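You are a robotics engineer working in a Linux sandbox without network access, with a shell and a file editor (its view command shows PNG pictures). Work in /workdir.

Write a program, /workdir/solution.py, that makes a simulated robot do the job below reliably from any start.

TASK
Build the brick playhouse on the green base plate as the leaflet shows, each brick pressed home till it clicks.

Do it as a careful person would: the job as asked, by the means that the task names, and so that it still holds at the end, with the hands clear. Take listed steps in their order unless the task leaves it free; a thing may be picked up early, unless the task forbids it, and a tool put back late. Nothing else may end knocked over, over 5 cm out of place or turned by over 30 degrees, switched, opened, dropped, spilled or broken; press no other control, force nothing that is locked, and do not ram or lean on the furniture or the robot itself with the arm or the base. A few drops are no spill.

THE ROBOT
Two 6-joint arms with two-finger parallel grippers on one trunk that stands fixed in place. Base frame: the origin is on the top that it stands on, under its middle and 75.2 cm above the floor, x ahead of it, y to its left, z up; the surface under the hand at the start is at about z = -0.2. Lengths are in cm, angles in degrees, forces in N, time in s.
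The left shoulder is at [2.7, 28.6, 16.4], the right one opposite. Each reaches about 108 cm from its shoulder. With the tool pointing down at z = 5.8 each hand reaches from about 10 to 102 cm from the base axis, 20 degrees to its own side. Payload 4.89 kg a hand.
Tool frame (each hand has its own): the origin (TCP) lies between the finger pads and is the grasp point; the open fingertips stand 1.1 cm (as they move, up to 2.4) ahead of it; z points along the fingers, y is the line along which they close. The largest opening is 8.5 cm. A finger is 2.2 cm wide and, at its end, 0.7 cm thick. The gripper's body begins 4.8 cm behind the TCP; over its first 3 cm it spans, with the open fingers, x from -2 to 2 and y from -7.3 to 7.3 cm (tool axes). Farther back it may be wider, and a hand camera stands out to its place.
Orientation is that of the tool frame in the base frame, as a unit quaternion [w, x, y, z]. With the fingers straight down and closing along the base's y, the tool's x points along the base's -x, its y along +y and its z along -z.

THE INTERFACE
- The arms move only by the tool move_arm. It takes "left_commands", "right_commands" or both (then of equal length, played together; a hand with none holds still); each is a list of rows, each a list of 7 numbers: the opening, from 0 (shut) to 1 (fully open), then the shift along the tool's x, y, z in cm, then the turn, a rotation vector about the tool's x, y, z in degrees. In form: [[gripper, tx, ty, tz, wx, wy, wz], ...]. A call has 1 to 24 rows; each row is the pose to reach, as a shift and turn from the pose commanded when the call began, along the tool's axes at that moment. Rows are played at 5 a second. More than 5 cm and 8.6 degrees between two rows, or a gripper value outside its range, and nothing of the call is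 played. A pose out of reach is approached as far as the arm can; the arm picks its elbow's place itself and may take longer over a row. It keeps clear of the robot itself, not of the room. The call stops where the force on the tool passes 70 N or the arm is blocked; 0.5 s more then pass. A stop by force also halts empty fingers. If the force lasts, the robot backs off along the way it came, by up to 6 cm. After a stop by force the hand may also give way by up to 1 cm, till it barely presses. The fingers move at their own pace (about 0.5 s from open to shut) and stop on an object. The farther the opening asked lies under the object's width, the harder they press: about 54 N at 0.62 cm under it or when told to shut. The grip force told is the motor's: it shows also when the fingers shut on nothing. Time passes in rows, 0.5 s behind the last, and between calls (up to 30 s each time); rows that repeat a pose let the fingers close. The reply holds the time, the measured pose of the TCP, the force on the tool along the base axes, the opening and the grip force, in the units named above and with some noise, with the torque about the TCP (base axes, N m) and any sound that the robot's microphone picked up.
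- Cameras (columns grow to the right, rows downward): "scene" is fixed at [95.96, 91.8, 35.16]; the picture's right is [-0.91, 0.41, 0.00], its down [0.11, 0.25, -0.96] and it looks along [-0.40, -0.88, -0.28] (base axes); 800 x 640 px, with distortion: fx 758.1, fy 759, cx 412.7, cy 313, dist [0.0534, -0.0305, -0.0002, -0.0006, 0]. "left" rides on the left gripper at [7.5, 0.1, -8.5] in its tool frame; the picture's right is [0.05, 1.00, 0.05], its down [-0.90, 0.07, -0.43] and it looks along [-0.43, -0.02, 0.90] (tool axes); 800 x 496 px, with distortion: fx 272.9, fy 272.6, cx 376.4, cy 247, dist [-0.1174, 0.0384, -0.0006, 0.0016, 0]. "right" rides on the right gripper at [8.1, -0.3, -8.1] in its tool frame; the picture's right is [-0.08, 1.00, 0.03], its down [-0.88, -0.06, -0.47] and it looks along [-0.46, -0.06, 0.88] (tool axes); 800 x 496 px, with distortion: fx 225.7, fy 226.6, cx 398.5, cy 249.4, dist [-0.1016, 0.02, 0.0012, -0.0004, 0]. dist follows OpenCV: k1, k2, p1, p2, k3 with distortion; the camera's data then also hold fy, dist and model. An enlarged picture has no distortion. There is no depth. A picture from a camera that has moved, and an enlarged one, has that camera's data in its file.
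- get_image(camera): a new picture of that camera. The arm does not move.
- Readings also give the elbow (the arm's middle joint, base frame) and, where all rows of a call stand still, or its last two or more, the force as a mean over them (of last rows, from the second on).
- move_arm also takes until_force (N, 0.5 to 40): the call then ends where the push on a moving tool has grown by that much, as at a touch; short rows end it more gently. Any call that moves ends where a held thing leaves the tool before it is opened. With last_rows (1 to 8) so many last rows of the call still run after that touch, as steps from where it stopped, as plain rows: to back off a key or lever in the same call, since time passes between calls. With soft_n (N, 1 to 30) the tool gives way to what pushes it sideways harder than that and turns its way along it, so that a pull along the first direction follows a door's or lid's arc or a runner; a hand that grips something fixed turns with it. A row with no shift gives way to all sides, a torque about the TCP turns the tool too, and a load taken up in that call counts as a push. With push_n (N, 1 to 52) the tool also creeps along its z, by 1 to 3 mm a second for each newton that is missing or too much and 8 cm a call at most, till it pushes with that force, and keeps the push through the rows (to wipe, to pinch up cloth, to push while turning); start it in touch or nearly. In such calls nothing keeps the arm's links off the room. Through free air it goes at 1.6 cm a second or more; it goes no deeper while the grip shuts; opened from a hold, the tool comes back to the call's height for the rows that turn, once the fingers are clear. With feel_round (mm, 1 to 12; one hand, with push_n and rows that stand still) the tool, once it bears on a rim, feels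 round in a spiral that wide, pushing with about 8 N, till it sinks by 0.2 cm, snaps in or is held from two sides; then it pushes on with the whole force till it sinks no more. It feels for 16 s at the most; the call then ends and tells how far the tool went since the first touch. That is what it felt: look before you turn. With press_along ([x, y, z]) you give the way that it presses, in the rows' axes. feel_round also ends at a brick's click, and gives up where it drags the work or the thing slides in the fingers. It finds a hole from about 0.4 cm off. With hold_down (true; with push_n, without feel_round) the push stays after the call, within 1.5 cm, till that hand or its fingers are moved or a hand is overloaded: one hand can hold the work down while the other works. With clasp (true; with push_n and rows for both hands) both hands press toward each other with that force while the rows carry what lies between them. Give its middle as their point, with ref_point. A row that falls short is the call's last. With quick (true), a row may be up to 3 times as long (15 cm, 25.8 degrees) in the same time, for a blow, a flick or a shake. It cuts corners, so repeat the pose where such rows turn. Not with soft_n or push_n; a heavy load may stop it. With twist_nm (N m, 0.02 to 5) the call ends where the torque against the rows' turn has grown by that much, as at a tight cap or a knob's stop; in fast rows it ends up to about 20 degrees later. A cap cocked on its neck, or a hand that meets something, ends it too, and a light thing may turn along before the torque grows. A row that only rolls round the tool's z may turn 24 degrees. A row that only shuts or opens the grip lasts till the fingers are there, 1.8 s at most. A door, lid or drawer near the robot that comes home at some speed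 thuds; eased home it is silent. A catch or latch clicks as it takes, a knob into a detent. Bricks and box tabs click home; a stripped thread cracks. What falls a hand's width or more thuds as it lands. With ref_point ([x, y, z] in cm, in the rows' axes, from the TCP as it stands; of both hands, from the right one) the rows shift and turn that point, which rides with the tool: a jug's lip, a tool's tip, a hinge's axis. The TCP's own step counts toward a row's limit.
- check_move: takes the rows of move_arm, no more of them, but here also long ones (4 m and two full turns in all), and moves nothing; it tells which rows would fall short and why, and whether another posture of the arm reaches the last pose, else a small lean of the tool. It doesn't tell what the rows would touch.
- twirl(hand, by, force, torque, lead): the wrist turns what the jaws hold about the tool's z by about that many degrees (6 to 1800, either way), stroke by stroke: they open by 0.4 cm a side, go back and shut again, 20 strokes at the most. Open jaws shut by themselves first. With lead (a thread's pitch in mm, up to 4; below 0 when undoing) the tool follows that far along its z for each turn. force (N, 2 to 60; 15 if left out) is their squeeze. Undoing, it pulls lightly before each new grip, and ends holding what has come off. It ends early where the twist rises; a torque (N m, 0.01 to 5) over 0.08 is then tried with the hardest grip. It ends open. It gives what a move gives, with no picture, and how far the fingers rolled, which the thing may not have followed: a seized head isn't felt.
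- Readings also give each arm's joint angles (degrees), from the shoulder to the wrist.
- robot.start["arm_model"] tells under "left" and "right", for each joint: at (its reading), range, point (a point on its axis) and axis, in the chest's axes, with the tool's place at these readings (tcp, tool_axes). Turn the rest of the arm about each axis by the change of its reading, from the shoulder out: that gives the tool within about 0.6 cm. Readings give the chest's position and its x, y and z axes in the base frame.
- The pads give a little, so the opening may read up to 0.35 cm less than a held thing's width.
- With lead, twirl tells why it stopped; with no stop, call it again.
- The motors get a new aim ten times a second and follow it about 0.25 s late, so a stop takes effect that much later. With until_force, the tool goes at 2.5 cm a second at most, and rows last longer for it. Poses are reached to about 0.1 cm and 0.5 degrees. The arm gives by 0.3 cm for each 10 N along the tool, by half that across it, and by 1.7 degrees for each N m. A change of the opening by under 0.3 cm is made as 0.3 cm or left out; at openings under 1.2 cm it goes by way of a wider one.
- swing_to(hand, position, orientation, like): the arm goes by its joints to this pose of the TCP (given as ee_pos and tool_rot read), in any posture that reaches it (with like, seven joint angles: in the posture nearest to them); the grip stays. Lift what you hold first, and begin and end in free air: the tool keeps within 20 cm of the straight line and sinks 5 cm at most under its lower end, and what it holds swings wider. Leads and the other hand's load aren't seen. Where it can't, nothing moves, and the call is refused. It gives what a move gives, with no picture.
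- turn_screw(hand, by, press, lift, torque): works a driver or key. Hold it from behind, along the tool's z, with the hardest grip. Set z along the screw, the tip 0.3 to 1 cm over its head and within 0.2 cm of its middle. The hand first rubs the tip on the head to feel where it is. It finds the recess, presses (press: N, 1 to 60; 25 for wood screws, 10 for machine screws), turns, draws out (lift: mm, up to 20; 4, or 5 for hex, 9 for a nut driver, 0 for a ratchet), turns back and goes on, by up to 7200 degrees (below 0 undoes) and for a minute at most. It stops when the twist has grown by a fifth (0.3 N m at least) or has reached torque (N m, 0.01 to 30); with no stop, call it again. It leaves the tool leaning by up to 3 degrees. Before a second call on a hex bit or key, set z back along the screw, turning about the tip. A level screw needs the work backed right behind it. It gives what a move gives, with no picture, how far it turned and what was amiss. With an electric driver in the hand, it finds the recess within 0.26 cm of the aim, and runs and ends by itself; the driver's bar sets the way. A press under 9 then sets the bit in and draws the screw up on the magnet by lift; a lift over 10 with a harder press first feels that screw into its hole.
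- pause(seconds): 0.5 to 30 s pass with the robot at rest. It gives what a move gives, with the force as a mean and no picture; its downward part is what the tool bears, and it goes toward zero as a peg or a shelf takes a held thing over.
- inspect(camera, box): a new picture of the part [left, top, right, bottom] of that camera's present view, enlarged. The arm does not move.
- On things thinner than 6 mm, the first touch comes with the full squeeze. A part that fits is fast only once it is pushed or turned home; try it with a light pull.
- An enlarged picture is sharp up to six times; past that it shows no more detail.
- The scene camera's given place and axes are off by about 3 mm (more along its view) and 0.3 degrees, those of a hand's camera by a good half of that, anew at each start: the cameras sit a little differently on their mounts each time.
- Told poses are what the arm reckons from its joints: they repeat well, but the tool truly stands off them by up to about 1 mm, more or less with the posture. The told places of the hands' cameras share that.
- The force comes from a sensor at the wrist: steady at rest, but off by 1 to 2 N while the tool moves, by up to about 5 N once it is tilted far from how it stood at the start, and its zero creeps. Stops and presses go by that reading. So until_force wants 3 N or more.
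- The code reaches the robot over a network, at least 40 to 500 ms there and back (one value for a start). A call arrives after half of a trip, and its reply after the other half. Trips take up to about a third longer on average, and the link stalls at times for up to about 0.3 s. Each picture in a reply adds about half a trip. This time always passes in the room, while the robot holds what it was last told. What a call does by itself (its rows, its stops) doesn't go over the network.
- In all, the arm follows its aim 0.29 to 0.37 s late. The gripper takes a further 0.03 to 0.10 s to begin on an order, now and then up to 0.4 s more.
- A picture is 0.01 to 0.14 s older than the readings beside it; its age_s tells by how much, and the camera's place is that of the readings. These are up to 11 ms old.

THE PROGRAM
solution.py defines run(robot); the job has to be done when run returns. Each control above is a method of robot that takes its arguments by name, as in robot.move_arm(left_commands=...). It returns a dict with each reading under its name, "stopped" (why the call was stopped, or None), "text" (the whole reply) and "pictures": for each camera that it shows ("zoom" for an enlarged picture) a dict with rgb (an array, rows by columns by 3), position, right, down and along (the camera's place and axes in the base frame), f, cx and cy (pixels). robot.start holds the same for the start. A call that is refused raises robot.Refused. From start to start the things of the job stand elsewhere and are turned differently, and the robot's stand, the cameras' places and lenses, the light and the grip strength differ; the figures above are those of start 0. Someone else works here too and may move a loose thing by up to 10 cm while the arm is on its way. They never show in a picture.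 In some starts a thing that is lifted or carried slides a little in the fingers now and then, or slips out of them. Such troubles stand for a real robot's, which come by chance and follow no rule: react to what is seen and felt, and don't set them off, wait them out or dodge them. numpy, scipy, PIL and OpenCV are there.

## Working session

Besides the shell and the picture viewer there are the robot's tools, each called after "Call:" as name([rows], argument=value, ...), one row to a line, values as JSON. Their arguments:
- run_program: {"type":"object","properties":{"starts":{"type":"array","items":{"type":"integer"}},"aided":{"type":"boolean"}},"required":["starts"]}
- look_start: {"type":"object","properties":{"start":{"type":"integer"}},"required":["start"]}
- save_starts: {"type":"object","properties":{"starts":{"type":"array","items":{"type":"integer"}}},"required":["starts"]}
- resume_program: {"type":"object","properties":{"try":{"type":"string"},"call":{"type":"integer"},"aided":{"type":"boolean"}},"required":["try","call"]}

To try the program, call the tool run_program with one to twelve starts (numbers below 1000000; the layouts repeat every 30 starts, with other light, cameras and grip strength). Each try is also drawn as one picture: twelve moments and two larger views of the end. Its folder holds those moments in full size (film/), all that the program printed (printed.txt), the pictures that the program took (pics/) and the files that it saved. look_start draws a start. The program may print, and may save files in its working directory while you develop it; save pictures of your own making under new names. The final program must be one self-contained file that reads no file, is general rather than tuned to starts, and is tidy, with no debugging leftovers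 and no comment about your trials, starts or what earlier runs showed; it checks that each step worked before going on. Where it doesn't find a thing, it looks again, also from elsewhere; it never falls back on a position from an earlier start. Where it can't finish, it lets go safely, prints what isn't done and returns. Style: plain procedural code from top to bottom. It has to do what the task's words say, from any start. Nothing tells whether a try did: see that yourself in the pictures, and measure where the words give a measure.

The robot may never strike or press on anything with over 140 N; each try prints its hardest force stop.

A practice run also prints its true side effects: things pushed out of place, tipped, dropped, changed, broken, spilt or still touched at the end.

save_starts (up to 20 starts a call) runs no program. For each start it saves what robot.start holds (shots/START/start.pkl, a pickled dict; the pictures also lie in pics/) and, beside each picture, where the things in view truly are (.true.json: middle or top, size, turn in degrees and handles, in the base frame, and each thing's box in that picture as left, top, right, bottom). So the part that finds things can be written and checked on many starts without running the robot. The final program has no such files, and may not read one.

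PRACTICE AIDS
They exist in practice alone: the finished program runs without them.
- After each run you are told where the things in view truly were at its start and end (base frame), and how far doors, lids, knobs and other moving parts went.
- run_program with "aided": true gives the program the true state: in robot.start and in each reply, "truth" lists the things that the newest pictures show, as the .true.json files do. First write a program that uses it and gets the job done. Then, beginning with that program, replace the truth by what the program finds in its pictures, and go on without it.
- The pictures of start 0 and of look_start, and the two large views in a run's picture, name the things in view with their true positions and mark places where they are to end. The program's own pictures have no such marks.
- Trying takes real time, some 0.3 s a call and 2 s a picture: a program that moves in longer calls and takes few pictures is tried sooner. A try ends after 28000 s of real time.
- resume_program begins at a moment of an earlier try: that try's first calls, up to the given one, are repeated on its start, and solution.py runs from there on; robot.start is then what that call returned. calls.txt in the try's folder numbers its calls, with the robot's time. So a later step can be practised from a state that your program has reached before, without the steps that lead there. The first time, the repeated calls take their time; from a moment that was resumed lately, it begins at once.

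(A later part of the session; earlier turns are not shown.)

```bash
cd /workdir && cat src/a_head.py src/b_vision.py
```

```text
"""Builds the brick playhouse of the leaflet on the green base plate.

Lengths are in cm and angles in degrees. A pose is a 4 x 4 matrix. A brick's own frame lies in
the middle of its underside, with x along its rows of studs and z up.
"""
import cv2
import numpy as np
from scipy.ndimage import gaussian_filter1d
from scipy.optimize import least_squares
from scipy.sparse.csgraph import connected_components
from scipy.spatial.transform import Rotation

PITCH, LAYER, PLATE_HEIGHT, EAVE_HEIGHT = 1.6, 1.92, 0.64, 0.71
STUD_HEIGHT, STUD_RADIUS, HOLE_RADIUS = 0.44, 0.465, 0.305
ON_STUDS = 0.38  # how high over its seat a brick rests before it is pressed

# Each kind: its sort of colour, studs along x and y, and its height without the studs.
KINDS = {
    "base plate": ("green", 12, 8, PLATE_HEIGHT),
    "brown 2x4": ("warm", 4, 2, LAYER),
    "window": ("cool", 2, 1, 2 * LAYER),
    "yellow 2x2": ("warm", 2, 2, LAYER),
    "yellow 2x4": ("warm", 4, 2, LAYER),
    "yellow 2x6": ("warm", 6, 2, LAYER),
    "roof slope": ("warm", 3, 3, LAYER),
    "grey 2x2": ("cool", 2, 2, LAYER),
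    "blue 2x2": ("cool", 2, 2, LAYER),
    "light blue 2x6": ("cool", 6, 2, LAYER),
}
# Kinds that differ only in how vivid their colour is, the duller one first.
TWINS = [("brown 2x4", "yellow 2x4"), ("grey 2x2", "blue 2x2")]

# The leaflet: step, kind, the brick's middle in studs from the plate's corner, layer and turn.
LEAFLET = [
    (2, "brown 2x4", 3, 6, 0, 0),
    (2, "brown 2x4", 1, 3, 0, 90),
    (2, "brown 2x4", 5, 3, 0, 90),
    (3, "window", 3, 6.5, 1, 0),
    (4, "yellow 2x4", 1, 5, 1, 90),
    (4, "yellow 2x4", 5, 5, 1, 90),
    (4, "yellow 2x2", 1, 2, 1, 0),
    (4, "yellow 2x2", 5, 2, 1, 0),
    (5, "yellow 2x4", 1, 5, 2, 90),
    (5, "yellow 2x4", 5, 5, 2, 90),
    (6, "yellow 2x6", 3, 2, 2, 0),
    (7, "roof slope", 1.5, 5.5, 3, -90),
    (7, "roof slope", 4.5, 5.5, 3, 90),
    (8, "roof slope", 1.5, 2.5, 3, -90),
    (8, "roof slope", 4.5, 2.5, 3, 90),
    (8, "grey 2x2", 3, 6, 4, 0),
    (9, "blue 2x2", 11, 2, 0, 0),
    (9, "blue 2x2", 11, 6, 0, 0),
    (10, "light blue 2x6", 11, 4, 1, 90),
]

# The leaflet's stand: its width, its length up the face and its lean, and on that face the
# front corner of the plate in each drawing, from the middle of the lower edge.
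STAND_WIDTH, STAND_LENGTH, STAND_LEAN = 43.0, 31.5, 30.0
DRAWN_CORNERS = [(-13.0, 19.7), (-2.8, 19.3), (6.8, 19.2), (17.2, 19.6), (-14.0, 10.3), (-3.1, 10.3),
                 (6.7, 10.4), (17.2, 10.2), (-13.7, 1.4), (-3.7, 1.4), (8.6, 0.9)]


class GiveUp(Exception):
    """The job can't be taken any further."""


# ---------------------------------------------------------------- geometry

def shift(x=0.0, y=0.0, z=0.0):
    pose = np.eye(4)
    pose[:3, 3] = x, y, z
    return pose


def turn(x=0.0, y=0.0, z=0.0):
    pose = np.eye(4)
    pose[:3, :3] = Rotation.from_rotvec([x, y, z], degrees=True).as_matrix()
    return pose


def inverse(pose):
    return np.linalg.inv(pose)


def carry(pose, points):
    """The points of a frame, seen from outside it."""
    return np.asarray(points, float) @ pose[:3, :3].T + pose[:3, 3]


def turn_of(pose):
    return Rotation.from_matrix(pose[:3, :3]).as_rotvec(degrees=True)


def yaw_of(pose):
    return np.degrees(np.arctan2(pose[1, 0] - pose[0, 1], pose[0, 0] + pose[1, 1]))


def tilt_of(pose):
    return np.degrees(np.arccos(np.clip(pose[2, 2], -1, 1)))


def wrap(angle):
    return (angle + 180) % 360 - 180


def length(vectors):
    return np.linalg.norm(vectors, axis=-1)


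def unit(vectors):
    return vectors / (length(vectors)[..., None] + 1e-9)


def mesh(xs, ys, zs):
    return np.stack(np.meshgrid(xs, ys, zs, indexing="ij"), -1).reshape(-1, 3).astype(float)


def size_of(kind):
    _, along, across, height = KINDS[kind]
    return np.array([along * PITCH - 0.04, across * PITCH - 0.04, height])


def corners_of(kind, margin=0.0):
    x, y, z = size_of(kind) * [0.5, 0.5, 1] + [margin, margin, STUD_HEIGHT]
    return mesh([-x, x], [-y, y], [0, z])


def stud_grid(along, across, z):
    return mesh((np.arange(along) - (along - 1) / 2) * PITCH,
                (np.arange(across) - (across - 1) / 2) * PITCH, [z])


def studs_of(kind):
    """The middles of the studs' tops. A roof slope has one row, at its high side."""
    _, along, across, height = KINDS[kind]
    studs = stud_grid(along, across, height + STUD_HEIGHT)
    return studs[studs[:, 1] > 1] if kind == "roof slope" else studs


def rims(studs):
    """Samples of the rims of the studs' holes: point, tangent, two face normals, outward way."""
    angles = np.arange(16) * np.pi / 8
    out = np.tile(np.c_[np.cos(angles), np.sin(angles), 0 * angles], (len(studs), 1))
    up = 0 * out + [0, 0, 1]
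    points = np.repeat(studs, 16, 0) + HOLE_RADIUS * out
    return np.stack([points, np.cross(up, out), up, up, out], 1)


def outline(kind):
    """Samples of a brick's straight edges, like those of rims but with no outward way."""
    x, y, z = size_of(kind) * [0.5, 0.5, 1]
    top = [(y - PITCH, z), (-y, EAVE_HEIGHT)] if kind == "roof slope" else [(-y, z)]
    section = np.array([(0, *corner) for corner in [(-y, 0), (y, 0), (y, z)] + top])
    following = np.roll(section, -1, 0)
    end = np.array([1.0, 0, 0])
    normals = unit(np.cross(following - section, end))
    edges = []
    for k, (a, b) in enumerate(zip(section, following)):
        if normals[k - 1] @ normals[k] < 0.8:
            edges.append((a - x * end, a + x * end, normals[k - 1], normals[k]))
        edges += [(a + x * way, b + x * way, normals[k], way) for way in (end, -end)]
    return np.array([(a + unit(b - a) * s, unit(b - a), first, second, 0 * a)
                     for a, b, first, second in edges
                     for s in np.arange(0.2, length(b - a) - 0.15, 0.2)])


def edges_of(kind):
    return np.concatenate([rims(studs_of(kind)), outline(kind)])


def slope_height(y):
    """The height of a roof slope's top, from its eave up to its row of studs."""
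    half = size_of("roof slope")[1] / 2
    return np.interp(y, [-half, half - PITCH], [EAVE_HEIGHT, LAYER])


def gaps_to(points, kind, pose):
    """How far each point is outside a brick and its studs (below 0: inside)."""
    local = carry(inverse(pose), points)
    x, y, z = size_of(kind) * [0.5, 0.5, 1]
    top = slope_height(local[..., 1]) if kind == "roof slope" else z
    body = np.maximum.reduce([abs(local[..., 0]) - x, abs(local[..., 1]) - y,
                              local[..., 2] - top, -local[..., 2]])
    beside = length(local[..., None, :2] - studs_of(kind)[:, :2]).min(-1) - STUD_RADIUS
    return np.minimum(body, np.maximum(beside, abs(local[..., 2] - z) - STUD_HEIGHT))


def top_of(kind, pose):
    return carry(pose, corners_of(kind))[:, 2].max()


def foot_of(kind, pose):
    return carry(pose, corners_of(kind))[:, 2].min()


def overlap(kind, pose, other_kind, other_pose):
    x, y, _ = size_of(kind) / 2 - 0.5
    inside = mesh(np.linspace(-x, x, 7), np.linspace(-y, y, 3), [0.6])
    return gaps_to(carry(pose, inside), other_kind, other_pose).min() < 0


def hidden_by(points, eye, kind, pose):
    """Whether a brick lies between each point and the eye."""
    start, end = carry(inverse(pose), points), carry(inverse(pose), eye)
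    box = size_of(kind) * [[-0.5, -0.5, 0], [0.5, 0.5, 1]]
    crossings = (box[:, None] - start) / (end - start + 1e-9)
    return crossings.max(0).min(1) > np.maximum(crossings.min(0).max(1), 0.005)


# ---------------------------------------------------------------- pictures

def camera_pose(picture):
    pose = shift(*picture["position"])
    axes = np.array([picture["right"], picture["down"], picture["along"]], float).T
    pose[:3, :3] = Rotation.from_matrix(axes).as_matrix()
    return pose


def make_view(picture, pose):
    return {"pose": pose, "rgb": picture["rgb"], "dist": picture.get("dist"),
            "light": (picture["rgb"].astype(np.float32) / 255) ** 2.2 + 0.015,
            "grey": np.log(picture["rgb"].astype(np.float32).sum(2) + 30),
            "focal": np.array([picture["f"], picture.get("fy", picture["f"])]),
            "centre": np.array([picture["cx"], picture["cy"]])}


def project(view, points):
    local = carry(inverse(view["pose"]), points)
    flat = local[..., :2] / np.maximum(local[..., 2:], 0.5)
    if view["dist"] is not None:
        square = np.minimum((flat ** 2).sum(-1, keepdims=True), 2.5)
        flat = flat * (1 + square * (view["dist"][0] + square * view["dist"][1]))
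    return flat * view["focal"] + view["centre"]


def in_view(view, points, border=4):
    pixels = project(view, points)
    limit = np.array(view["rgb"].shape[1::-1]) - 1 - border
    return ((pixels >= border) & (pixels <= limit)).all(-1)


def sample(view, layer, points):
    """The picture's values at a table (rows by columns) of points."""
    return cv2.remap(view[layer], project(view, points).astype(np.float32), None,
                     cv2.INTER_LINEAR, borderMode=cv2.BORDER_REPLICATE)


def level_points(view, height, step):
    """A table of points that covers what the view shows of a level plane."""
    rows, columns = view["rgb"].shape[:2]
    eye = view["pose"][:3, 3]
    rays = (mesh([0, columns], [0, rows], [1]) - [*view["centre"], 0]) / [*view["focal"], 1]
    rays = rays @ view["pose"][:3, :3].T
    spread = np.clip(rays * (height - eye[2]) / np.minimum(rays[:, 2:], -0.2), -30, 30)
    low, high = eye + spread.min(0), eye + spread.max(0) + step
    xs, ys = np.arange(low[0], high[0], step), np.arange(low[1], high[1], step)
    return np.stack(np.broadcast_arrays(xs[None], ys[:, None], height), -1)


def find_studs(view, height):
    """The dark round holes of studs, as points on the level plane at this height."""
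    step = 0.05
    points = level_points(view, height, step)
    flat = cv2.GaussianBlur(sample(view, "grey", points), (0, 0), 0.7)
    slope_y, slope_x = np.gradient(flat)
    strength, direction = np.hypot(slope_x, slope_y), np.arctan2(slope_y, slope_x)
    strength = strength / (strength + 0.004)
    xs, ys = np.meshgrid(*[np.arange(-9, 10, dtype=np.float32)] * 2)
    ring = np.exp(-0.5 * ((np.hypot(xs, ys) - HOLE_RADIUS / step) / 0.6) ** 2)
    ring, outward = ring / ring.sum(), np.arctan2(ys, xs)
    score = sum(weight * cv2.filter2D(strength * wave(n * direction), -1, ring * wave(n * outward))
                for n, weight in ((1, 0.4), (2, 0.4), (3, 0.2)) for wave in (np.cos, np.sin))
    studs = points[(score == cv2.dilate(score, np.ones((33, 33)))) & (score > 0.6)]
    return studs[in_view(view, studs)]


def stud_colours(view, studs):
    angles = np.arange(12) * np.pi / 6
    ring = 0.38 * np.c_[np.cos(angles), np.sin(angles), 0 * angles]
    return np.median(sample(view, "rgb", studs[:, None] + ring), 1) + 1.0


def colour_sort(rgb):
    red, green, blue = rgb
    return "green" if green > max(1.25 * red, 1.1 * blue) else "warm" if red > 1.4 * blue else "cool"


def vividness(view, brick):
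    """How strongly yellow or blue a brick's studs are; glare and shade only lessen it."""
    red, green, blue = stud_colours(view, carry(brick["pose"], studs_of(brick["kind"]))).T
    return np.median(np.maximum(green - blue, blue - red))


# ---------------------------------------------------------------- fitting shapes to pictures

def visible_edges(edges, view, pose):
    """The edge samples that face the camera: point, tangent, way across, and whether on a rim."""
    points = carry(pose, edges[:, 0])
    tangent, first, second, out = (edges[:, k] @ pose[:3, :3].T for k in range(1, 5))
    sight = unit(view["pose"][:3, 3] - points)
    is_rim = length(out) > 0.5
    across = np.where(is_rim[:, None], out, unit(np.cross(tangent, sight)))
    seen = np.maximum((first * sight).sum(1), (second * sight).sum(1)) > 0.15
    seen &= in_view(view, points)
    return points[seen], tangent[seen], across[seen], is_rim[seen]


def contrast(edges, view, pose):
    """A quick measure, up to 1, of how well a shape at this pose meets the picture's edges."""
    points, _, across, is_rim = visible_edges(edges, view, pose)
    if not len(points):
        return 0.0
    pairs = points[:, None] + across[:, None] * [[-0.08], [0.08]]
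    brighter = np.diff(sample(view, "grey", pairs), axis=1)[:, 0]
    other = length(np.diff(np.log(sample(view, "light", pairs)), axis=1)[:, 0])
    return np.where(is_rim, np.tanh(brighter / 0.1), np.tanh(other / 0.9)).mean()


def match_edges(edges, view, pose, span):
    """For each sample, the nearest strong edge of the picture as one equation for the pose."""
    points, tangent, across, is_rim = visible_edges(edges, view, pose)
    if not len(points):
        return np.zeros((0, 7)), np.zeros(0), is_rim, is_rim
    step = max(span / 10, 0.01)
    offsets = np.arange(-round(span / step) - 3, round(span / step) + 4) * step
    light = sample(view, "light", points[:, None] + across[:, None] * offsets[:, None])
    rise = gaussian_filter1d(light, 1.5, axis=1, order=1) / step
    brighter = rise.sum(2) / light.sum(2).mean(1, keepdims=True)
    other = length(rise / light.mean(1, keepdims=True)) / 2
    strength = np.where(is_rim[:, None], brighter, other)
    before, here, after = strength[:, 2:-4], strength[:, 3:-3], strength[:, 4:-2]
    peaks = (here > before) & (here >= after) & (here > 1)
    best = (peaks * np.sqrt(abs(here)) * np.exp(-(offsets[3:-3] / span) ** 2)).argmax(1)
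    before, here, after, found = (a[np.arange(len(best)), best] for a in (before, here, after, peaks))
    fine = np.clip((before - after) / np.minimum(before - 2 * here + after, -1e-9) / 2, -0.5, 0.5)
    observed = points + across * (offsets[best + 3] + fine * step)[:, None]
    normal = unit(np.cross(tangent, observed - view["pose"][:3, 3]))
    widening = is_rim * (normal * across).sum(1)
    slopes = np.c_[normal, np.cross(points - pose[:3, 3], normal), widening]
    return slopes, (normal * (observed - points)).sum(1), found, is_rim


def fit(edges, view, pose, spans=(0.2, 0.14, 0.1, 0.07, 0.05)):
    """Draws a shape onto the picture's edges.

    Returns its pose and, for the samples on rims and on straight edges, whether they are met.
    """
    for span in spans:
        slopes, misses, found, is_rim = match_edges(edges, view, pose, span)
        change = np.zeros(7)
        for width in span * np.array([1, 0.7, 0.5, 0.4, 0.3, 0.3]):
            weights = found * np.where(is_rim, 1, 0.7)
            weights = weights / (1 + ((slopes @ change - misses) / width) ** 2) ** 2
            stiffness = slopes.T @ (slopes * weights[:, None]) + np.diag([0.01] * 3 + [0.1] * 3 + [5])
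            change = np.linalg.solve(stiffness, slopes.T @ (weights * misses))
        spot = pose[:3, 3]
        pose = shift(*(spot + change[:3])) @ turn(*np.degrees(change[3:6])) @ shift(*-spot) @ pose
    met = found & (abs(slopes @ change - misses) < 0.035)
    return pose, met[is_rim], met[~is_rim]


def share(met):
    return met.sum() / max(len(met), 1)


def fit_brick(kind, view, guesses, tries=3, edges=None):
    """The best fit of a brick that grows from the most promising guesses at its pose."""
    edges = edges_of(kind) if edges is None else edges
    guesses = sorted(guesses, key=lambda guess: -contrast(edges, view, guess))
    fits = [fit(edges, view, guess) for guess in guesses[:tries]]
    pose, on_rims, on_lines = max(fits, key=lambda f: share(f[1]) + share(f[2]))
    return {"kind": kind, "pose": pose, "quality": (share(on_rims) + share(on_lines)) / 2}


def likeness(own, seen):
    """Step and origin (complex numbers) for which seen = step * own + origin fits best."""
    return np.linalg.lstsq(np.c_[own, np.ones(len(own))], seen, rcond=None)[0]


def lattice(studs):
    """Numbers studs by column and row. Returns those that keep to one grid, and their numbers."""
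    spots = studs[:, 0] + 1j * studs[:, 1]
    steps = (spots[:, None] - spots).ravel()
    steps = steps[abs(abs(steps) - PITCH) < 0.36]
    step = np.median(abs(steps)) * np.exp(1j * np.angle((steps ** 4).sum()) / 4)
    origin = spots[np.argmin(abs(spots - spots.mean()))]
    for reach in (2.5, 5, 20):
        exact = (spots - origin) / step
        numbers = np.round(exact)
        kept = (abs(exact - numbers) < 0.3) & (abs(exact) < reach)
        if len(set(numbers[kept])) > 1:
            step, origin = likeness(numbers[kept], spots[kept])
    numbers = numbers[kept]
    if np.ptp(numbers.imag) > np.ptp(numbers.real):
        numbers = numbers * 1j
    return studs[kept], numbers - numbers.real.min() - 1j * numbers.imag.min()


def pose_from_studs(view, seen, own, lean=(0, 0)):
    """The pose, with this lean, that brings a brick's own studs onto the sight lines to the seen ones."""
    frame = shift(*view["pose"][:3, 3]) @ turn(*lean)
    rays = carry(inverse(frame), seen)
    step, origin = likeness(own[:, 0] + 1j * own[:, 1], (rays[:, 0] + 1j * rays[:, 1]) / -rays[:, 2])
    spot = np.array([origin.real, origin.imag, -1]) / abs(step) - [0, 0, own[0, 2]]
    return frame @ shift(*spot) @ turn(z=np.degrees(np.angle(step)))


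def stud_groups(view, height):
    """The sets of like-coloured studs that stand one pitch apart."""
    studs = find_studs(view, height)
    if len(studs) < 2:
        return []
    colours = stud_colours(view, studs)
    tints = unit(colours)
    joined = abs(length(studs[:, None] - studs) - PITCH) < 0.33
    count, labels = connected_components(joined & (length(tints[:, None] - tints) < 0.3))
    return [(colour_sort(np.median(colours[labels == k], 0)), *lattice(studs[labels == k]))
            for k in range(count) if (labels == k).sum() > 1]


def recognise(view, colour, studs, numbers):
    """The brick that a set of studs belongs to, or None."""
    for kind in KINDS:
        own = studs_of(kind)
        extent = np.round(np.ptp(own[:, :2], axis=0) / PITCH)
        if (KINDS[kind][0] == colour != "green" and len(studs) >= 0.7 * len(own)
                and (extent == [numbers.real.max(), numbers.imag.max()]).all()):
            steps = PITCH * np.c_[numbers.real, numbers.imag, 0 * numbers.real]
            leans = mesh(np.arange(-30, 31, 6), np.arange(-30, 31, 6), [0])
            fits = [fit_brick(kind, view, [pose_from_studs(view, studs, matched, lean)
                                           for lean in leans[length(leans) < 33]])
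                    for matched in (own.min(0) + steps, own.max(0) - steps)]
            brick = max(fits, key=lambda candidate: candidate["quality"])
            whole = in_view(view, carry(brick["pose"], corners_of(kind, 1.0)[1::2])).all()
            return brick if whole and brick["quality"] > 0.6 else None
    return None
```

```bash
cd /workdir && cat src/c_motion.py src/d_find.py
```

```text
# ---------------------------------------------------------------- the arms
# A hand's frame is its tool frame turned upright: z points from the fingertips to the wrist and
# the camera rides on the side of -x.

HANDS = {"left": 1, "right": -1}
UPRIGHT = np.diag([-1.0, 1.0, -1.0, 1.0])
FULL_GAP, HAND_LENGTH = 8.52, 24.2
SHOULDER_HEIGHT, ARM_LENGTH, ARM_OFFSET, WRIST_LENGTH = 16.4, 80.0, 13.3, 10.0
ROW_SHIFT, ROW_TURN, HIGH = 4.8, 8.0, 29.0

# What is known of the robot and the room; run() fills it.
world = {}


def tip_length(gap):
    """How far the fingertips stand ahead of the tool's origin at this opening."""
    return np.interp(gap, [0, 1.6, 3.2, 4.8, 6.4, 7.4, 8.5], [2.42, 2.45, 2.36, 2.17, 1.83, 1.52, 1.1])


def measured(hand):
    w, x, y, z = world["reading"][hand + "_tool_rot"]
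    pose = shift(*world["reading"][hand + "_ee_pos"])
    pose[:3, :3] = Rotation.from_quat([x, y, z, w]).as_matrix()
    return pose @ UPRIGHT


def finger_gap(hand):
    return world["reading"][hand + "_finger_gap"]


def fingertips(hand):
    return measured(hand) @ shift(z=-tip_length(finger_gap(hand)))


def force_on(hand):
    return np.array(world["reading"][hand + "_force"])


def arm_heading(hand, pose):
    x, y = carry(pose, [0, 0, HAND_LENGTH])[:2] - world[hand]["foot"]
    aside = np.arcsin(ARM_OFFSET / max(np.hypot(x, y), ARM_OFFSET))
    return np.degrees(np.arctan2(y, x) + HANDS[hand] * aside)


def wrist_angle(hand, pose):
    return wrap(yaw_of(pose) - arm_heading(hand, pose))


def wrist_points(hand, pose):
    """Points along the middle of the arm, from the gripper's body to the end of the forearm."""
    across = carry(turn(z=arm_heading(hand, pose)), [0, 1, 0])
    body, wrist = carry(pose, [[0, 0, 10], [0, 0, HAND_LENGTH]])
    behind = wrist + WRIST_LENGTH * unit(np.cross(pose[:3, 2], across))
    joints = [body, wrist, behind, behind + ARM_OFFSET * HANDS[hand] * across]
    return np.concatenate([np.linspace(a, b, 4) for a, b in zip(joints, joints[1:])])


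def gap_to_stand(points):
    local = carry(inverse(world["stand"] @ turn(y=-STAND_LEAN)), points)
    return length(local - np.clip(local, [-1, -STAND_WIDTH / 2, 0], [0, STAND_WIDTH / 2, STAND_LENGTH])).min()


def clear_of_stand(hand, pose, round_tips=1.0):
    """Whether the fingers, the gripper, its camera and the wrist keep off the leaflet's stand."""
    bulk = np.r_[carry(pose, [[0, -3, 6], [0, 3, 6], [-7.5, 0, 9]]), wrist_points(hand, pose)]
    return gap_to_stand(bulk) > 6.5 and gap_to_stand(carry(pose, [0, 0, -2])) > round_tips


def reachable(hand, pose):
    points = wrist_points(hand, pose)
    stretch = points[-1] - [*world[hand]["foot"], SHOULDER_HEIGHT]
    return (abs(wrist_angle(hand, pose)) < 170 - tilt_of(pose) / 3 and length(stretch[:2]) > 11
            and length(stretch) < ARM_LENGTH and points[3:, 2].min() > world["table"] + 11
            and clear_of_stand(hand, pose))


def path(hand, start, goal, step=ROW_SHIFT):
    """The poses of a straight way, turning to the side that the wrist allows."""
    ends = []
    for pose in (start, goal):
        yaw = arm_heading(hand, pose) + wrist_angle(hand, pose)
        ends.append(np.r_[pose[:3, 3], turn_of(pose @ turn(z=-yaw)), yaw])
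    change = ends[1] - ends[0]
    count = int(max(length(change[:3]) / step, length(change[3:]) / ROW_TURN)) + 1
    return [shift(*values[:3]) @ turn(*values[3:6]) @ turn(z=values[6])
            for values in np.linspace(*ends, count + 1)[1:]]


def listen(reply):
    """Counts the bricks that have clicked home and not popped up again."""
    for line in reply["text"].splitlines():
        if line.startswith("heard"):
            world["clicks"] += line.count("click") - line.count("pop")


def play(paths, **options):
    """Takes the hands along their poses. Returns whether they got to the end unstopped."""
    count = max(map(len, paths.values()))
    for first in range(0, count, 21):
        parts = {hand: (poses + poses[-1:] * count)[first:min(first + 21, count)]
                 for hand, poses in paths.items()}
        commands = {}
        for hand, poses in parts.items():
            steps = [UPRIGHT @ inverse(world[hand]["aim"]) @ pose @ UPRIGHT for pose in poses]
            opening = min(world[hand]["gap"] / FULL_GAP, 1.0)
            commands[hand + "_commands"] = [np.r_[opening, step[:3, 3], turn_of(step)].tolist()
                                            for step in steps]
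        reply = world["reading"] = world["robot"].move_arm(**commands, **options)
        listen(reply)
        for hand, poses in parts.items():
            follow_aim(hand, poses, reply["stopped"])
        if reply["stopped"]:
            return False
    return True


def follow_aim(hand, poses, stopped):
    """Keeps track of the commanded pose, round which the measured one scatters a little."""
    now, aim = measured(hand), poses[-1]
    if stopped:
        way = [pose for start, goal in zip([world[hand]["aim"]] + poses, poses)
               for pose in path(hand, start, goal, 0.04)]
        aim = min(way, key=lambda pose: length(pose[:3, 3] - now[:3, 3]))
    error, load = inverse(aim) @ now, length(force_on(hand))
    if length(error[:3, 3]) > 0.3 + 0.07 * load or length(turn_of(error)) > 1.2 + 0.2 * load:
        aim = now
    elif load < 6:
        aim = aim @ shift(*error[:3, 3] * [0.6, 0.6, 0.3 * (load < 2)]) @ turn(*0.4 * turn_of(error))
    world[hand]["aim"] = aim


def move(hand, *legs, **options):
    """Takes a hand along legs, each a goal and the length of the steps that lead to it."""
    poses = [world[hand]["aim"]]
    for goal, step in legs:
        poses += path(hand, poses[-1], goal, step)
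    return play({hand: poses[1:]}, **options)


def set_fingers(hand, gap):
    world[hand]["gap"] = gap
    play({hand: [world[hand]["aim"]] * 2})


def raised(pose, height):
    """The pose, lifted to this height if it lies lower."""
    return shift(z=max(height - pose[2, 3], 0)) @ pose


def standing_things():
    """Kind and pose of all that is known to stand on the table."""
    things = [(brick["kind"], brick["pose"]) for brick in world["loose"]]
    if world["plate"] is not None:
        things += [(kind, world["plate"] @ pose) for kind, pose in world["built"]]
    return things


def travel(hand, goal):
    """Takes a hand to a pose, with its fingers and its load clear of all that stands on the way."""
    other, = set(HANDS) - {hand}
    park(other)
    start, load = world[hand]["aim"], world[hand]["load"]
    way = np.linspace(start[:2, 3], goal[:2, 3], 20)
    tops = [top_of(*thing) for thing in standing_things() if length(way - thing[1][:2, 3]).min() < 14]
    hanging = 2.5 if load is None else max(pose[2, 3] - foot_of(load["kind"], pose @ load["held"])
                                           for pose in (start, goal))
    height = max(tops + [world["table"] + 3.2]) + 1.8 + hanging
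    while height < HIGH + 3 and not all(clear_of_stand(hand, pose, 7)
                                        for pose in path(hand, raised(start, height), raised(goal, height))):
        height += 2
    poses = [raised(start, height), raised(goal, height), goal]
    legs = [(pose, ROW_SHIFT if load is None else 3.0)
            for pose, last in zip(poses, [start] + poses) if not np.allclose(pose, last)]
    return not legs or move(hand, *legs)


def park(*hands):
    """Folds the arms back, out of each other's way and clear of the leaflet's stand."""
    paths = {}
    for hand in hands:
        start, goal = world[hand]["aim"], shift(36, 39 * HANDS[hand], HIGH + 3)
        if length(start[:3, 3] - goal[:3, 3]) > 1:
            paths[hand] = path(hand, start, raised(start, HIGH - 3)) + path(hand, raised(start, HIGH - 3), goal)
    if paths:
        play(paths)


def look(hand, points):
    """An enlarged picture of these points from a hand's camera."""
    whole = dict(world[hand]["lens"], pose=measured(hand) @ world[hand]["mount"])
    size = np.array(whole["rgb"].shape[1::-1])
    pixels = project(whole, points)
    low = np.clip(pixels.min(0), 0, size - 40)
    high = np.clip(pixels.max(0), low + 40, size)
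    reply = world["robot"].inspect(camera=hand, box=[int(side) for side in (*low, *high)])
    listen(reply)
    picture = reply["pictures"]["zoom"]
    return make_view(picture, camera_pose(picture) @ world[hand]["camera error"])


def look_down(hand, spot, height=HIGH, yaw=0.0, half=(12, 18)):
    """Takes a hand over a spot and looks at the table round it."""
    if world[hand]["load"] is None:
        world[hand]["gap"] = FULL_GAP
    frame = shift(*spot[:2]) @ turn(z=yaw)
    while not clear_of_stand(hand, frame @ shift(1, 0, height), 7):
        height += 2
    travel(hand, frame @ shift(1, 0, height))
    return look(hand, carry(frame, mesh([-half[0], half[0]], [-half[1], half[1]], [2.5])))


def hand_for(spot):
    """The hand that is at work with a brick, or else the one on the spot's side."""
    return max(HANDS, key=lambda hand: (world[hand]["load"] is not None, HANDS[hand] * spot[1]))


# ---------------------------------------------------------------- the leaflet's stand

def spot_stand(view, guess, reach):
    """The stand's pose within reach of a guess, by the dark plates drawn on it, or None."""
    sides = np.array([[0, -5.8, 1.96], [0, 1.86, 2.7]])
    inward = unit(np.cross(sides, [[1, 0, 0], [-1, 0, 0]]))
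    corners = np.insert(DRAWN_CORNERS, 0, 0, axis=1)[:, None, None]
    marks = corners + sides * np.linspace(0.15, 0.9, 4)[:, None, None]
    for span, step, width in ((reach, 0.7, 0.5), (1.6, 0.2, 0.25)):
        pairs = np.stack([marks + width * inward, marks - width * inward]).reshape(-1, 3)
        steps = np.arange(-span, span, step)
        moves, trials = mesh(steps[abs(steps) < 14], steps, [0]), []
        for yaw in 3 * steps[abs(steps) < 10]:
            points = carry(guess @ turn(z=yaw) @ turn(y=-STAND_LEAN), pairs) + moves[:, None]
            dark, bright = np.split(sample(view, "grey", points), 2, axis=1)
            scores = np.tanh((bright - dark) / 0.15).mean(1)
            trials.append((scores.max(), shift(*moves[scores.argmax()]) @ guess @ turn(z=yaw)))
        score, guess = max(trials, key=lambda trial: trial[0])
    return guess if score > 0.5 else None


def watch_stand(reach=9, camera="scene"):
    """Brings the stand's pose up to date. Returns whether the camera shows it."""
    picture = world["robot"].get_image(camera=camera)["pictures"][camera]
    pose = spot_stand(make_view(picture, camera_pose(picture)), world["stand"], reach)
    if pose is not None:
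        world["stand"] = pose
    return pose is not None


# ---------------------------------------------------------------- the plate

def hidden_by_hand(points, eye, hand):
    """Whether the fingers or their links lie between each point and the hand's camera."""
    gap = finger_gap(hand)
    frame = inverse(fingertips(hand))
    start, end = carry(frame, points), carry(frame, eye)
    hidden = np.zeros(len(points), bool)
    for x in (-1.3, 1.3):
        part = (x - start[:, 0]) / (end[0] - start[:, 0] + 1e-9)
        _, y, z = (start + (end - start) * part[:, None]).T
        aside = abs(y) - gap / 2
        solid = (z > 0) & (aside > -0.1) & (aside < 1.6 + 2 * np.maximum(z - 3, 0)) | (z > 5.5)
        hidden |= solid & (part > 0) & (part < 1)
    return hidden


def hidden_from(hand, view, points, plate, blockers=()):
    """Whether the hand, its load, the house or one of the blockers hides each point of the plate's frame."""
    points, eye = carry(plate, points), view["pose"][:3, 3]
    hidden = hidden_by_hand(points, eye, hand)
    blockers, load = list(blockers), world[hand]["load"]
    if load is not None:
        blockers.append((load["kind"], measured(hand) @ load["held"]))
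    for kind, pose in [(kind, plate @ pose) for kind, pose in world["built"][1:]] + blockers:
        hidden |= hidden_by(points, eye, kind, pose)
    return hidden


def house_edges(hand, view, plate, blockers=()):
    """The samples of the plate and of the studs built on it that the camera can see."""
    edges = np.concatenate([outline("base plate")]
                           + [rims(carry(pose, studs_of(kind))) for kind, pose in world["built"]])
    return edges[~hidden_from(hand, view, edges[:, 0], plate, blockers)]


def fit_plate(hand, view, guess, blockers=()):
    """The plate's pose near a guess, or None if its studs or its rim aren't there."""
    edges = house_edges(hand, view, guess, blockers)
    steps = np.linspace(-0.3, 0.3, 5)
    guess = max((shift(*step) @ guess for step in mesh(steps, steps, [0])),
                key=lambda pose: contrast(edges[::3], view, pose))
    pose, on_rims, on_lines = fit(edges, view, guess)
    beyond = stud_grid(14, 10, PLATE_HEIGHT + STUD_HEIGHT)
    beyond = beyond[(abs(beyond[:, :2]) > size_of("base plate")[:2] / 2).any(1)]
    beyond = beyond[in_view(view, carry(pose, beyond), 20) & ~hidden_from(hand, view, beyond, pose, blockers)]
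    strays = sum(contrast(rims(stud[None]), view, pose) > 0.75
                 and colour_sort(stud_colours(view, carry(pose, stud[None]))[0]) == "green" for stud in beyond)
    good = on_rims.sum() > 100 and share(on_rims) > 0.5 and share(on_lines) > 0.3 and strays < 3
    return pose if good and tilt_of(pose) < 3 else None


def plate_studs(view):
    """The largest set of green studs in a view, with their numbers."""
    groups = [(studs, numbers) for colour, studs, numbers
              in stud_groups(view, world["table"] + PLATE_HEIGHT + STUD_HEIGHT)
              if colour == "green" and len(studs) >= 12]
    return max(groups, key=lambda group: len(group[0]), default=([], []))


def spot_plate(hand, view):
    """The plate's pose wherever it lies in the view, or None."""
    studs, numbers = plate_studs(view)
    if not len(studs):
        return None
    corner, guesses = studs_of("base plate").min(0), []
    for quarter in (1, 1j, -1, -1j):
        cells = np.c_[(numbers * quarter).real, (numbers * quarter).imag, 0 * numbers.real]
        cells -= cells.min(0)
        for offset in mesh(np.arange(12 - cells[:, 0].max()), np.arange(8 - cells[:, 1].max()), [0]):
            guesses.append(pose_from_studs(view, studs, corner + PITCH * (cells + offset)))

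    def merit(pose):
        moved = 0 if world["plate"] is None else length(carry(pose - world["plate"], [5, 0, 0]))
        return contrast(house_edges(hand, view, pose), view, pose) - 0.01 * min(moved, 1.5)

    return fit_plate(hand, view, max(guesses, key=merit)) if guesses else None


def track_plate(hand, view, blockers=()):
    """Brings the plate's pose up to date. Returns whether the view shows it near where it was."""
    pose = fit_plate(hand, view, world["plate"], blockers)
    if pose is not None:
        world["plate"] = pose
    return pose is not None


def find_plate(spot):
    """Looks down near a spot until the whole plate is in view."""
    hand, yaw = hand_for(spot), 0.0
    for _ in range(4):
        view = look_down(hand, spot, yaw=yaw)
        pose = spot_plate(hand, view)
        if pose is None:
            studs, _ = plate_studs(view)
            spot, yaw = studs.mean(0) if len(studs) else spot, wrap(2 * yaw + 90) / 2
        elif in_view(view, carry(pose, corners_of("base plate", 0.5))).all():
            world["plate"] = pose
            return True
        else:
            spot, yaw = pose[:3, 3], wrap(2 * yaw_of(pose) + 180) / 2
    return False


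def calibrate(hand):
    """Finds how a hand's camera truly sits, from three looks at the bare plate and one touch."""
    world[hand]["camera error"] = np.eye(4)
    cameras, plates = [], []
    for yaw, aside in ((-100, -3), (100, 3), (0, 0)):
        view = look_down(hand, world["plate"][:3, 3] + [0, aside, 0], 19, yaw, (11, 12))
        pose = spot_plate(hand, view)
        if pose is None:
            return False
        world["plate"] = pose
        cameras.append(view["pose"])
        plates.append(inverse(view["pose"]) @ pose)
    stud = shift(*carry(pose, [PITCH / 2, PITCH / 2, PLATE_HEIGHT + STUD_HEIGHT + tip_length(0)]))
    world[hand]["gap"] = 0.0
    move(hand, (shift(z=4) @ stud, 3), (shift(z=1.3) @ stud, 1))
    if move(hand, (shift(z=-0.9) @ stud, 0.11), until_force=4):
        return False
    table = measured(hand)[2, 3] - tip_length(0) - STUD_HEIGHT - PLATE_HEIGHT
    corners = corners_of("base plate")[1::2]

    def misses(values):
        error = shift(*values[:3]) @ turn(*values[3:6])
        plate = shift(*values[6:8], table) @ turn(z=values[8])
        return np.r_[np.ravel([carry(camera @ error @ seen - plate, corners)
                               for camera, seen in zip(cameras, plates)]), 0.1 * values[:6]]

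    best = least_squares(misses, np.r_[np.zeros(6), pose[:2, 3], yaw_of(pose)])
    if abs(best.fun).max() > 0.2:
        return False
    world[hand]["camera error"] = shift(*best.x[:3]) @ turn(*best.x[3:6])
    world["plate"], world["table"] = shift(*best.x[6:8], table) @ turn(z=best.x[8]), table
    return True


def search_plate():
    """Looks for the plate where it was, then all along the middle of the table."""
    if world["plate"] is not None and find_plate(world["plate"][:3, 3]):
        return True
    for spot in mesh([52, 40, 64], [1, -18, 18], [0]):
        studs, _ = plate_studs(look_down(hand_for(spot), spot))
        if len(studs) and find_plate(studs.mean(0)):
            return True
    return False


# ---------------------------------------------------------------- the loose bricks

def same_place(brick, other):
    return length((brick["pose"] - other["pose"])[:3, 3]) < 0.8


def refit_brick(brick, view):
    steps = np.linspace(-0.3, 0.3, 5)
    return fit_brick(brick["kind"], view, [shift(*step) @ brick["pose"] for step in mesh(steps, steps, [0])], 1)


def is_supported(brick):
    """Whether a brick lies at a height where the table, a board or the house can bear it."""
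    kind, pose = brick["kind"], brick["pose"]
    beneath = [top_of(*thing) for thing in standing_things()
               if gaps_to(carry(pose, studs_of(kind) * [1, 1, 0]), *thing).min() < 1]
    return world["table"] - 0.6 < foot_of(kind, pose) < max(beneath + [world["table"] + 1]) + 0.6


def tell_twins_apart():
    """Names the bricks of like shape by comparing each with the most vivid of them so far."""
    for dull, vivid in TWINS:
        twins = [brick for brick in world["loose"] if brick["kind"] in (dull, vivid)]
        world["vivid"][vivid] = max([brick["vivid"] for brick in twins] + [world["vivid"].get(vivid, 125)])
        for brick in twins:
            brick["kind"] = vivid if brick["vivid"] > 0.43 * world["vivid"][vivid] else dull


def note_bricks(view):
    """Brings the list of loose bricks up to date. Returns the spots of studs that it can't place."""
    seen, unexplained = [], []
    for brick in world["loose"]:
        if in_view(view, carry(brick["pose"], corners_of(brick["kind"]))).all():
            again = refit_brick(brick, view)
            if again["quality"] < 0.35:
                continue
            brick = dict(brick, **again) if again["quality"] > brick["quality"] - 0.05 else brick
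        seen.append(brick)
    for group in stud_groups(view, world["table"] + 3.1):
        brick = recognise(view, *group)
        if brick and is_supported(brick):
            before = [other["vivid"] for other in seen if same_place(other, brick)]
            seen.append(dict(brick, vivid=max(before + [vividness(view, brick)])))
        elif group[0] != "green":
            unexplained.append(group[1].mean(0))
    world["loose"] = []
    for brick in sorted(seen, key=lambda b: -b["quality"] - 0.15 * np.log(len(studs_of(b["kind"])))):
        if not any(overlap(brick["kind"], brick["pose"], *thing) for thing in standing_things()):
            world["loose"].append(brick)
    tell_twins_apart()
    return unexplained


def missing_kinds():
    needed = [entry[1] for entry in LEAFLET[len(world["built"]) - 1:]]
    found = [brick["kind"] for brick in world["loose"]]
    return {kind for kind in needed if found.count(kind) < needed.count(kind)}


def survey(offset=0.0):
    """Looks over both sides of the table and, while bricks are missing, its middle and all doubts."""
    doubts = []
    for hand in HANDS:
        world[hand]["gap"] = FULL_GAP
    play({hand: path(hand, world[hand]["aim"], raised(world[hand]["aim"], 20)) for hand in HANDS})
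    xs = np.array([35, 47, 59, 71]) + offset
    for x, y in [(x, 44 + offset) for x in xs] + [(x, 22 + offset) for x in xs[::-1]]:
        play({hand: path(hand, world[hand]["aim"], shift(x + 1, side * y, HIGH))
              for hand, side in HANDS.items()})
        for hand, side in HANDS.items():
            doubts += note_bricks(look(hand, mesh([x - 12, x + 12], [side * y - 18, side * y + 18], [2.5])))
    for spot in doubts:
        explained = any(gaps_to(spot, *thing) < 1.5 for thing in standing_things())
        if missing_kinds() and not explained and spot[0] > 27 and reachable(hand_for(spot), shift(*spot)):
            note_bricks(look_down(hand_for(spot), spot + [3, 0, 0], 20))
    for x in xs[::-1]:
        if missing_kinds():
            note_bricks(look_down("left", [min(x, 68), 1]))
```

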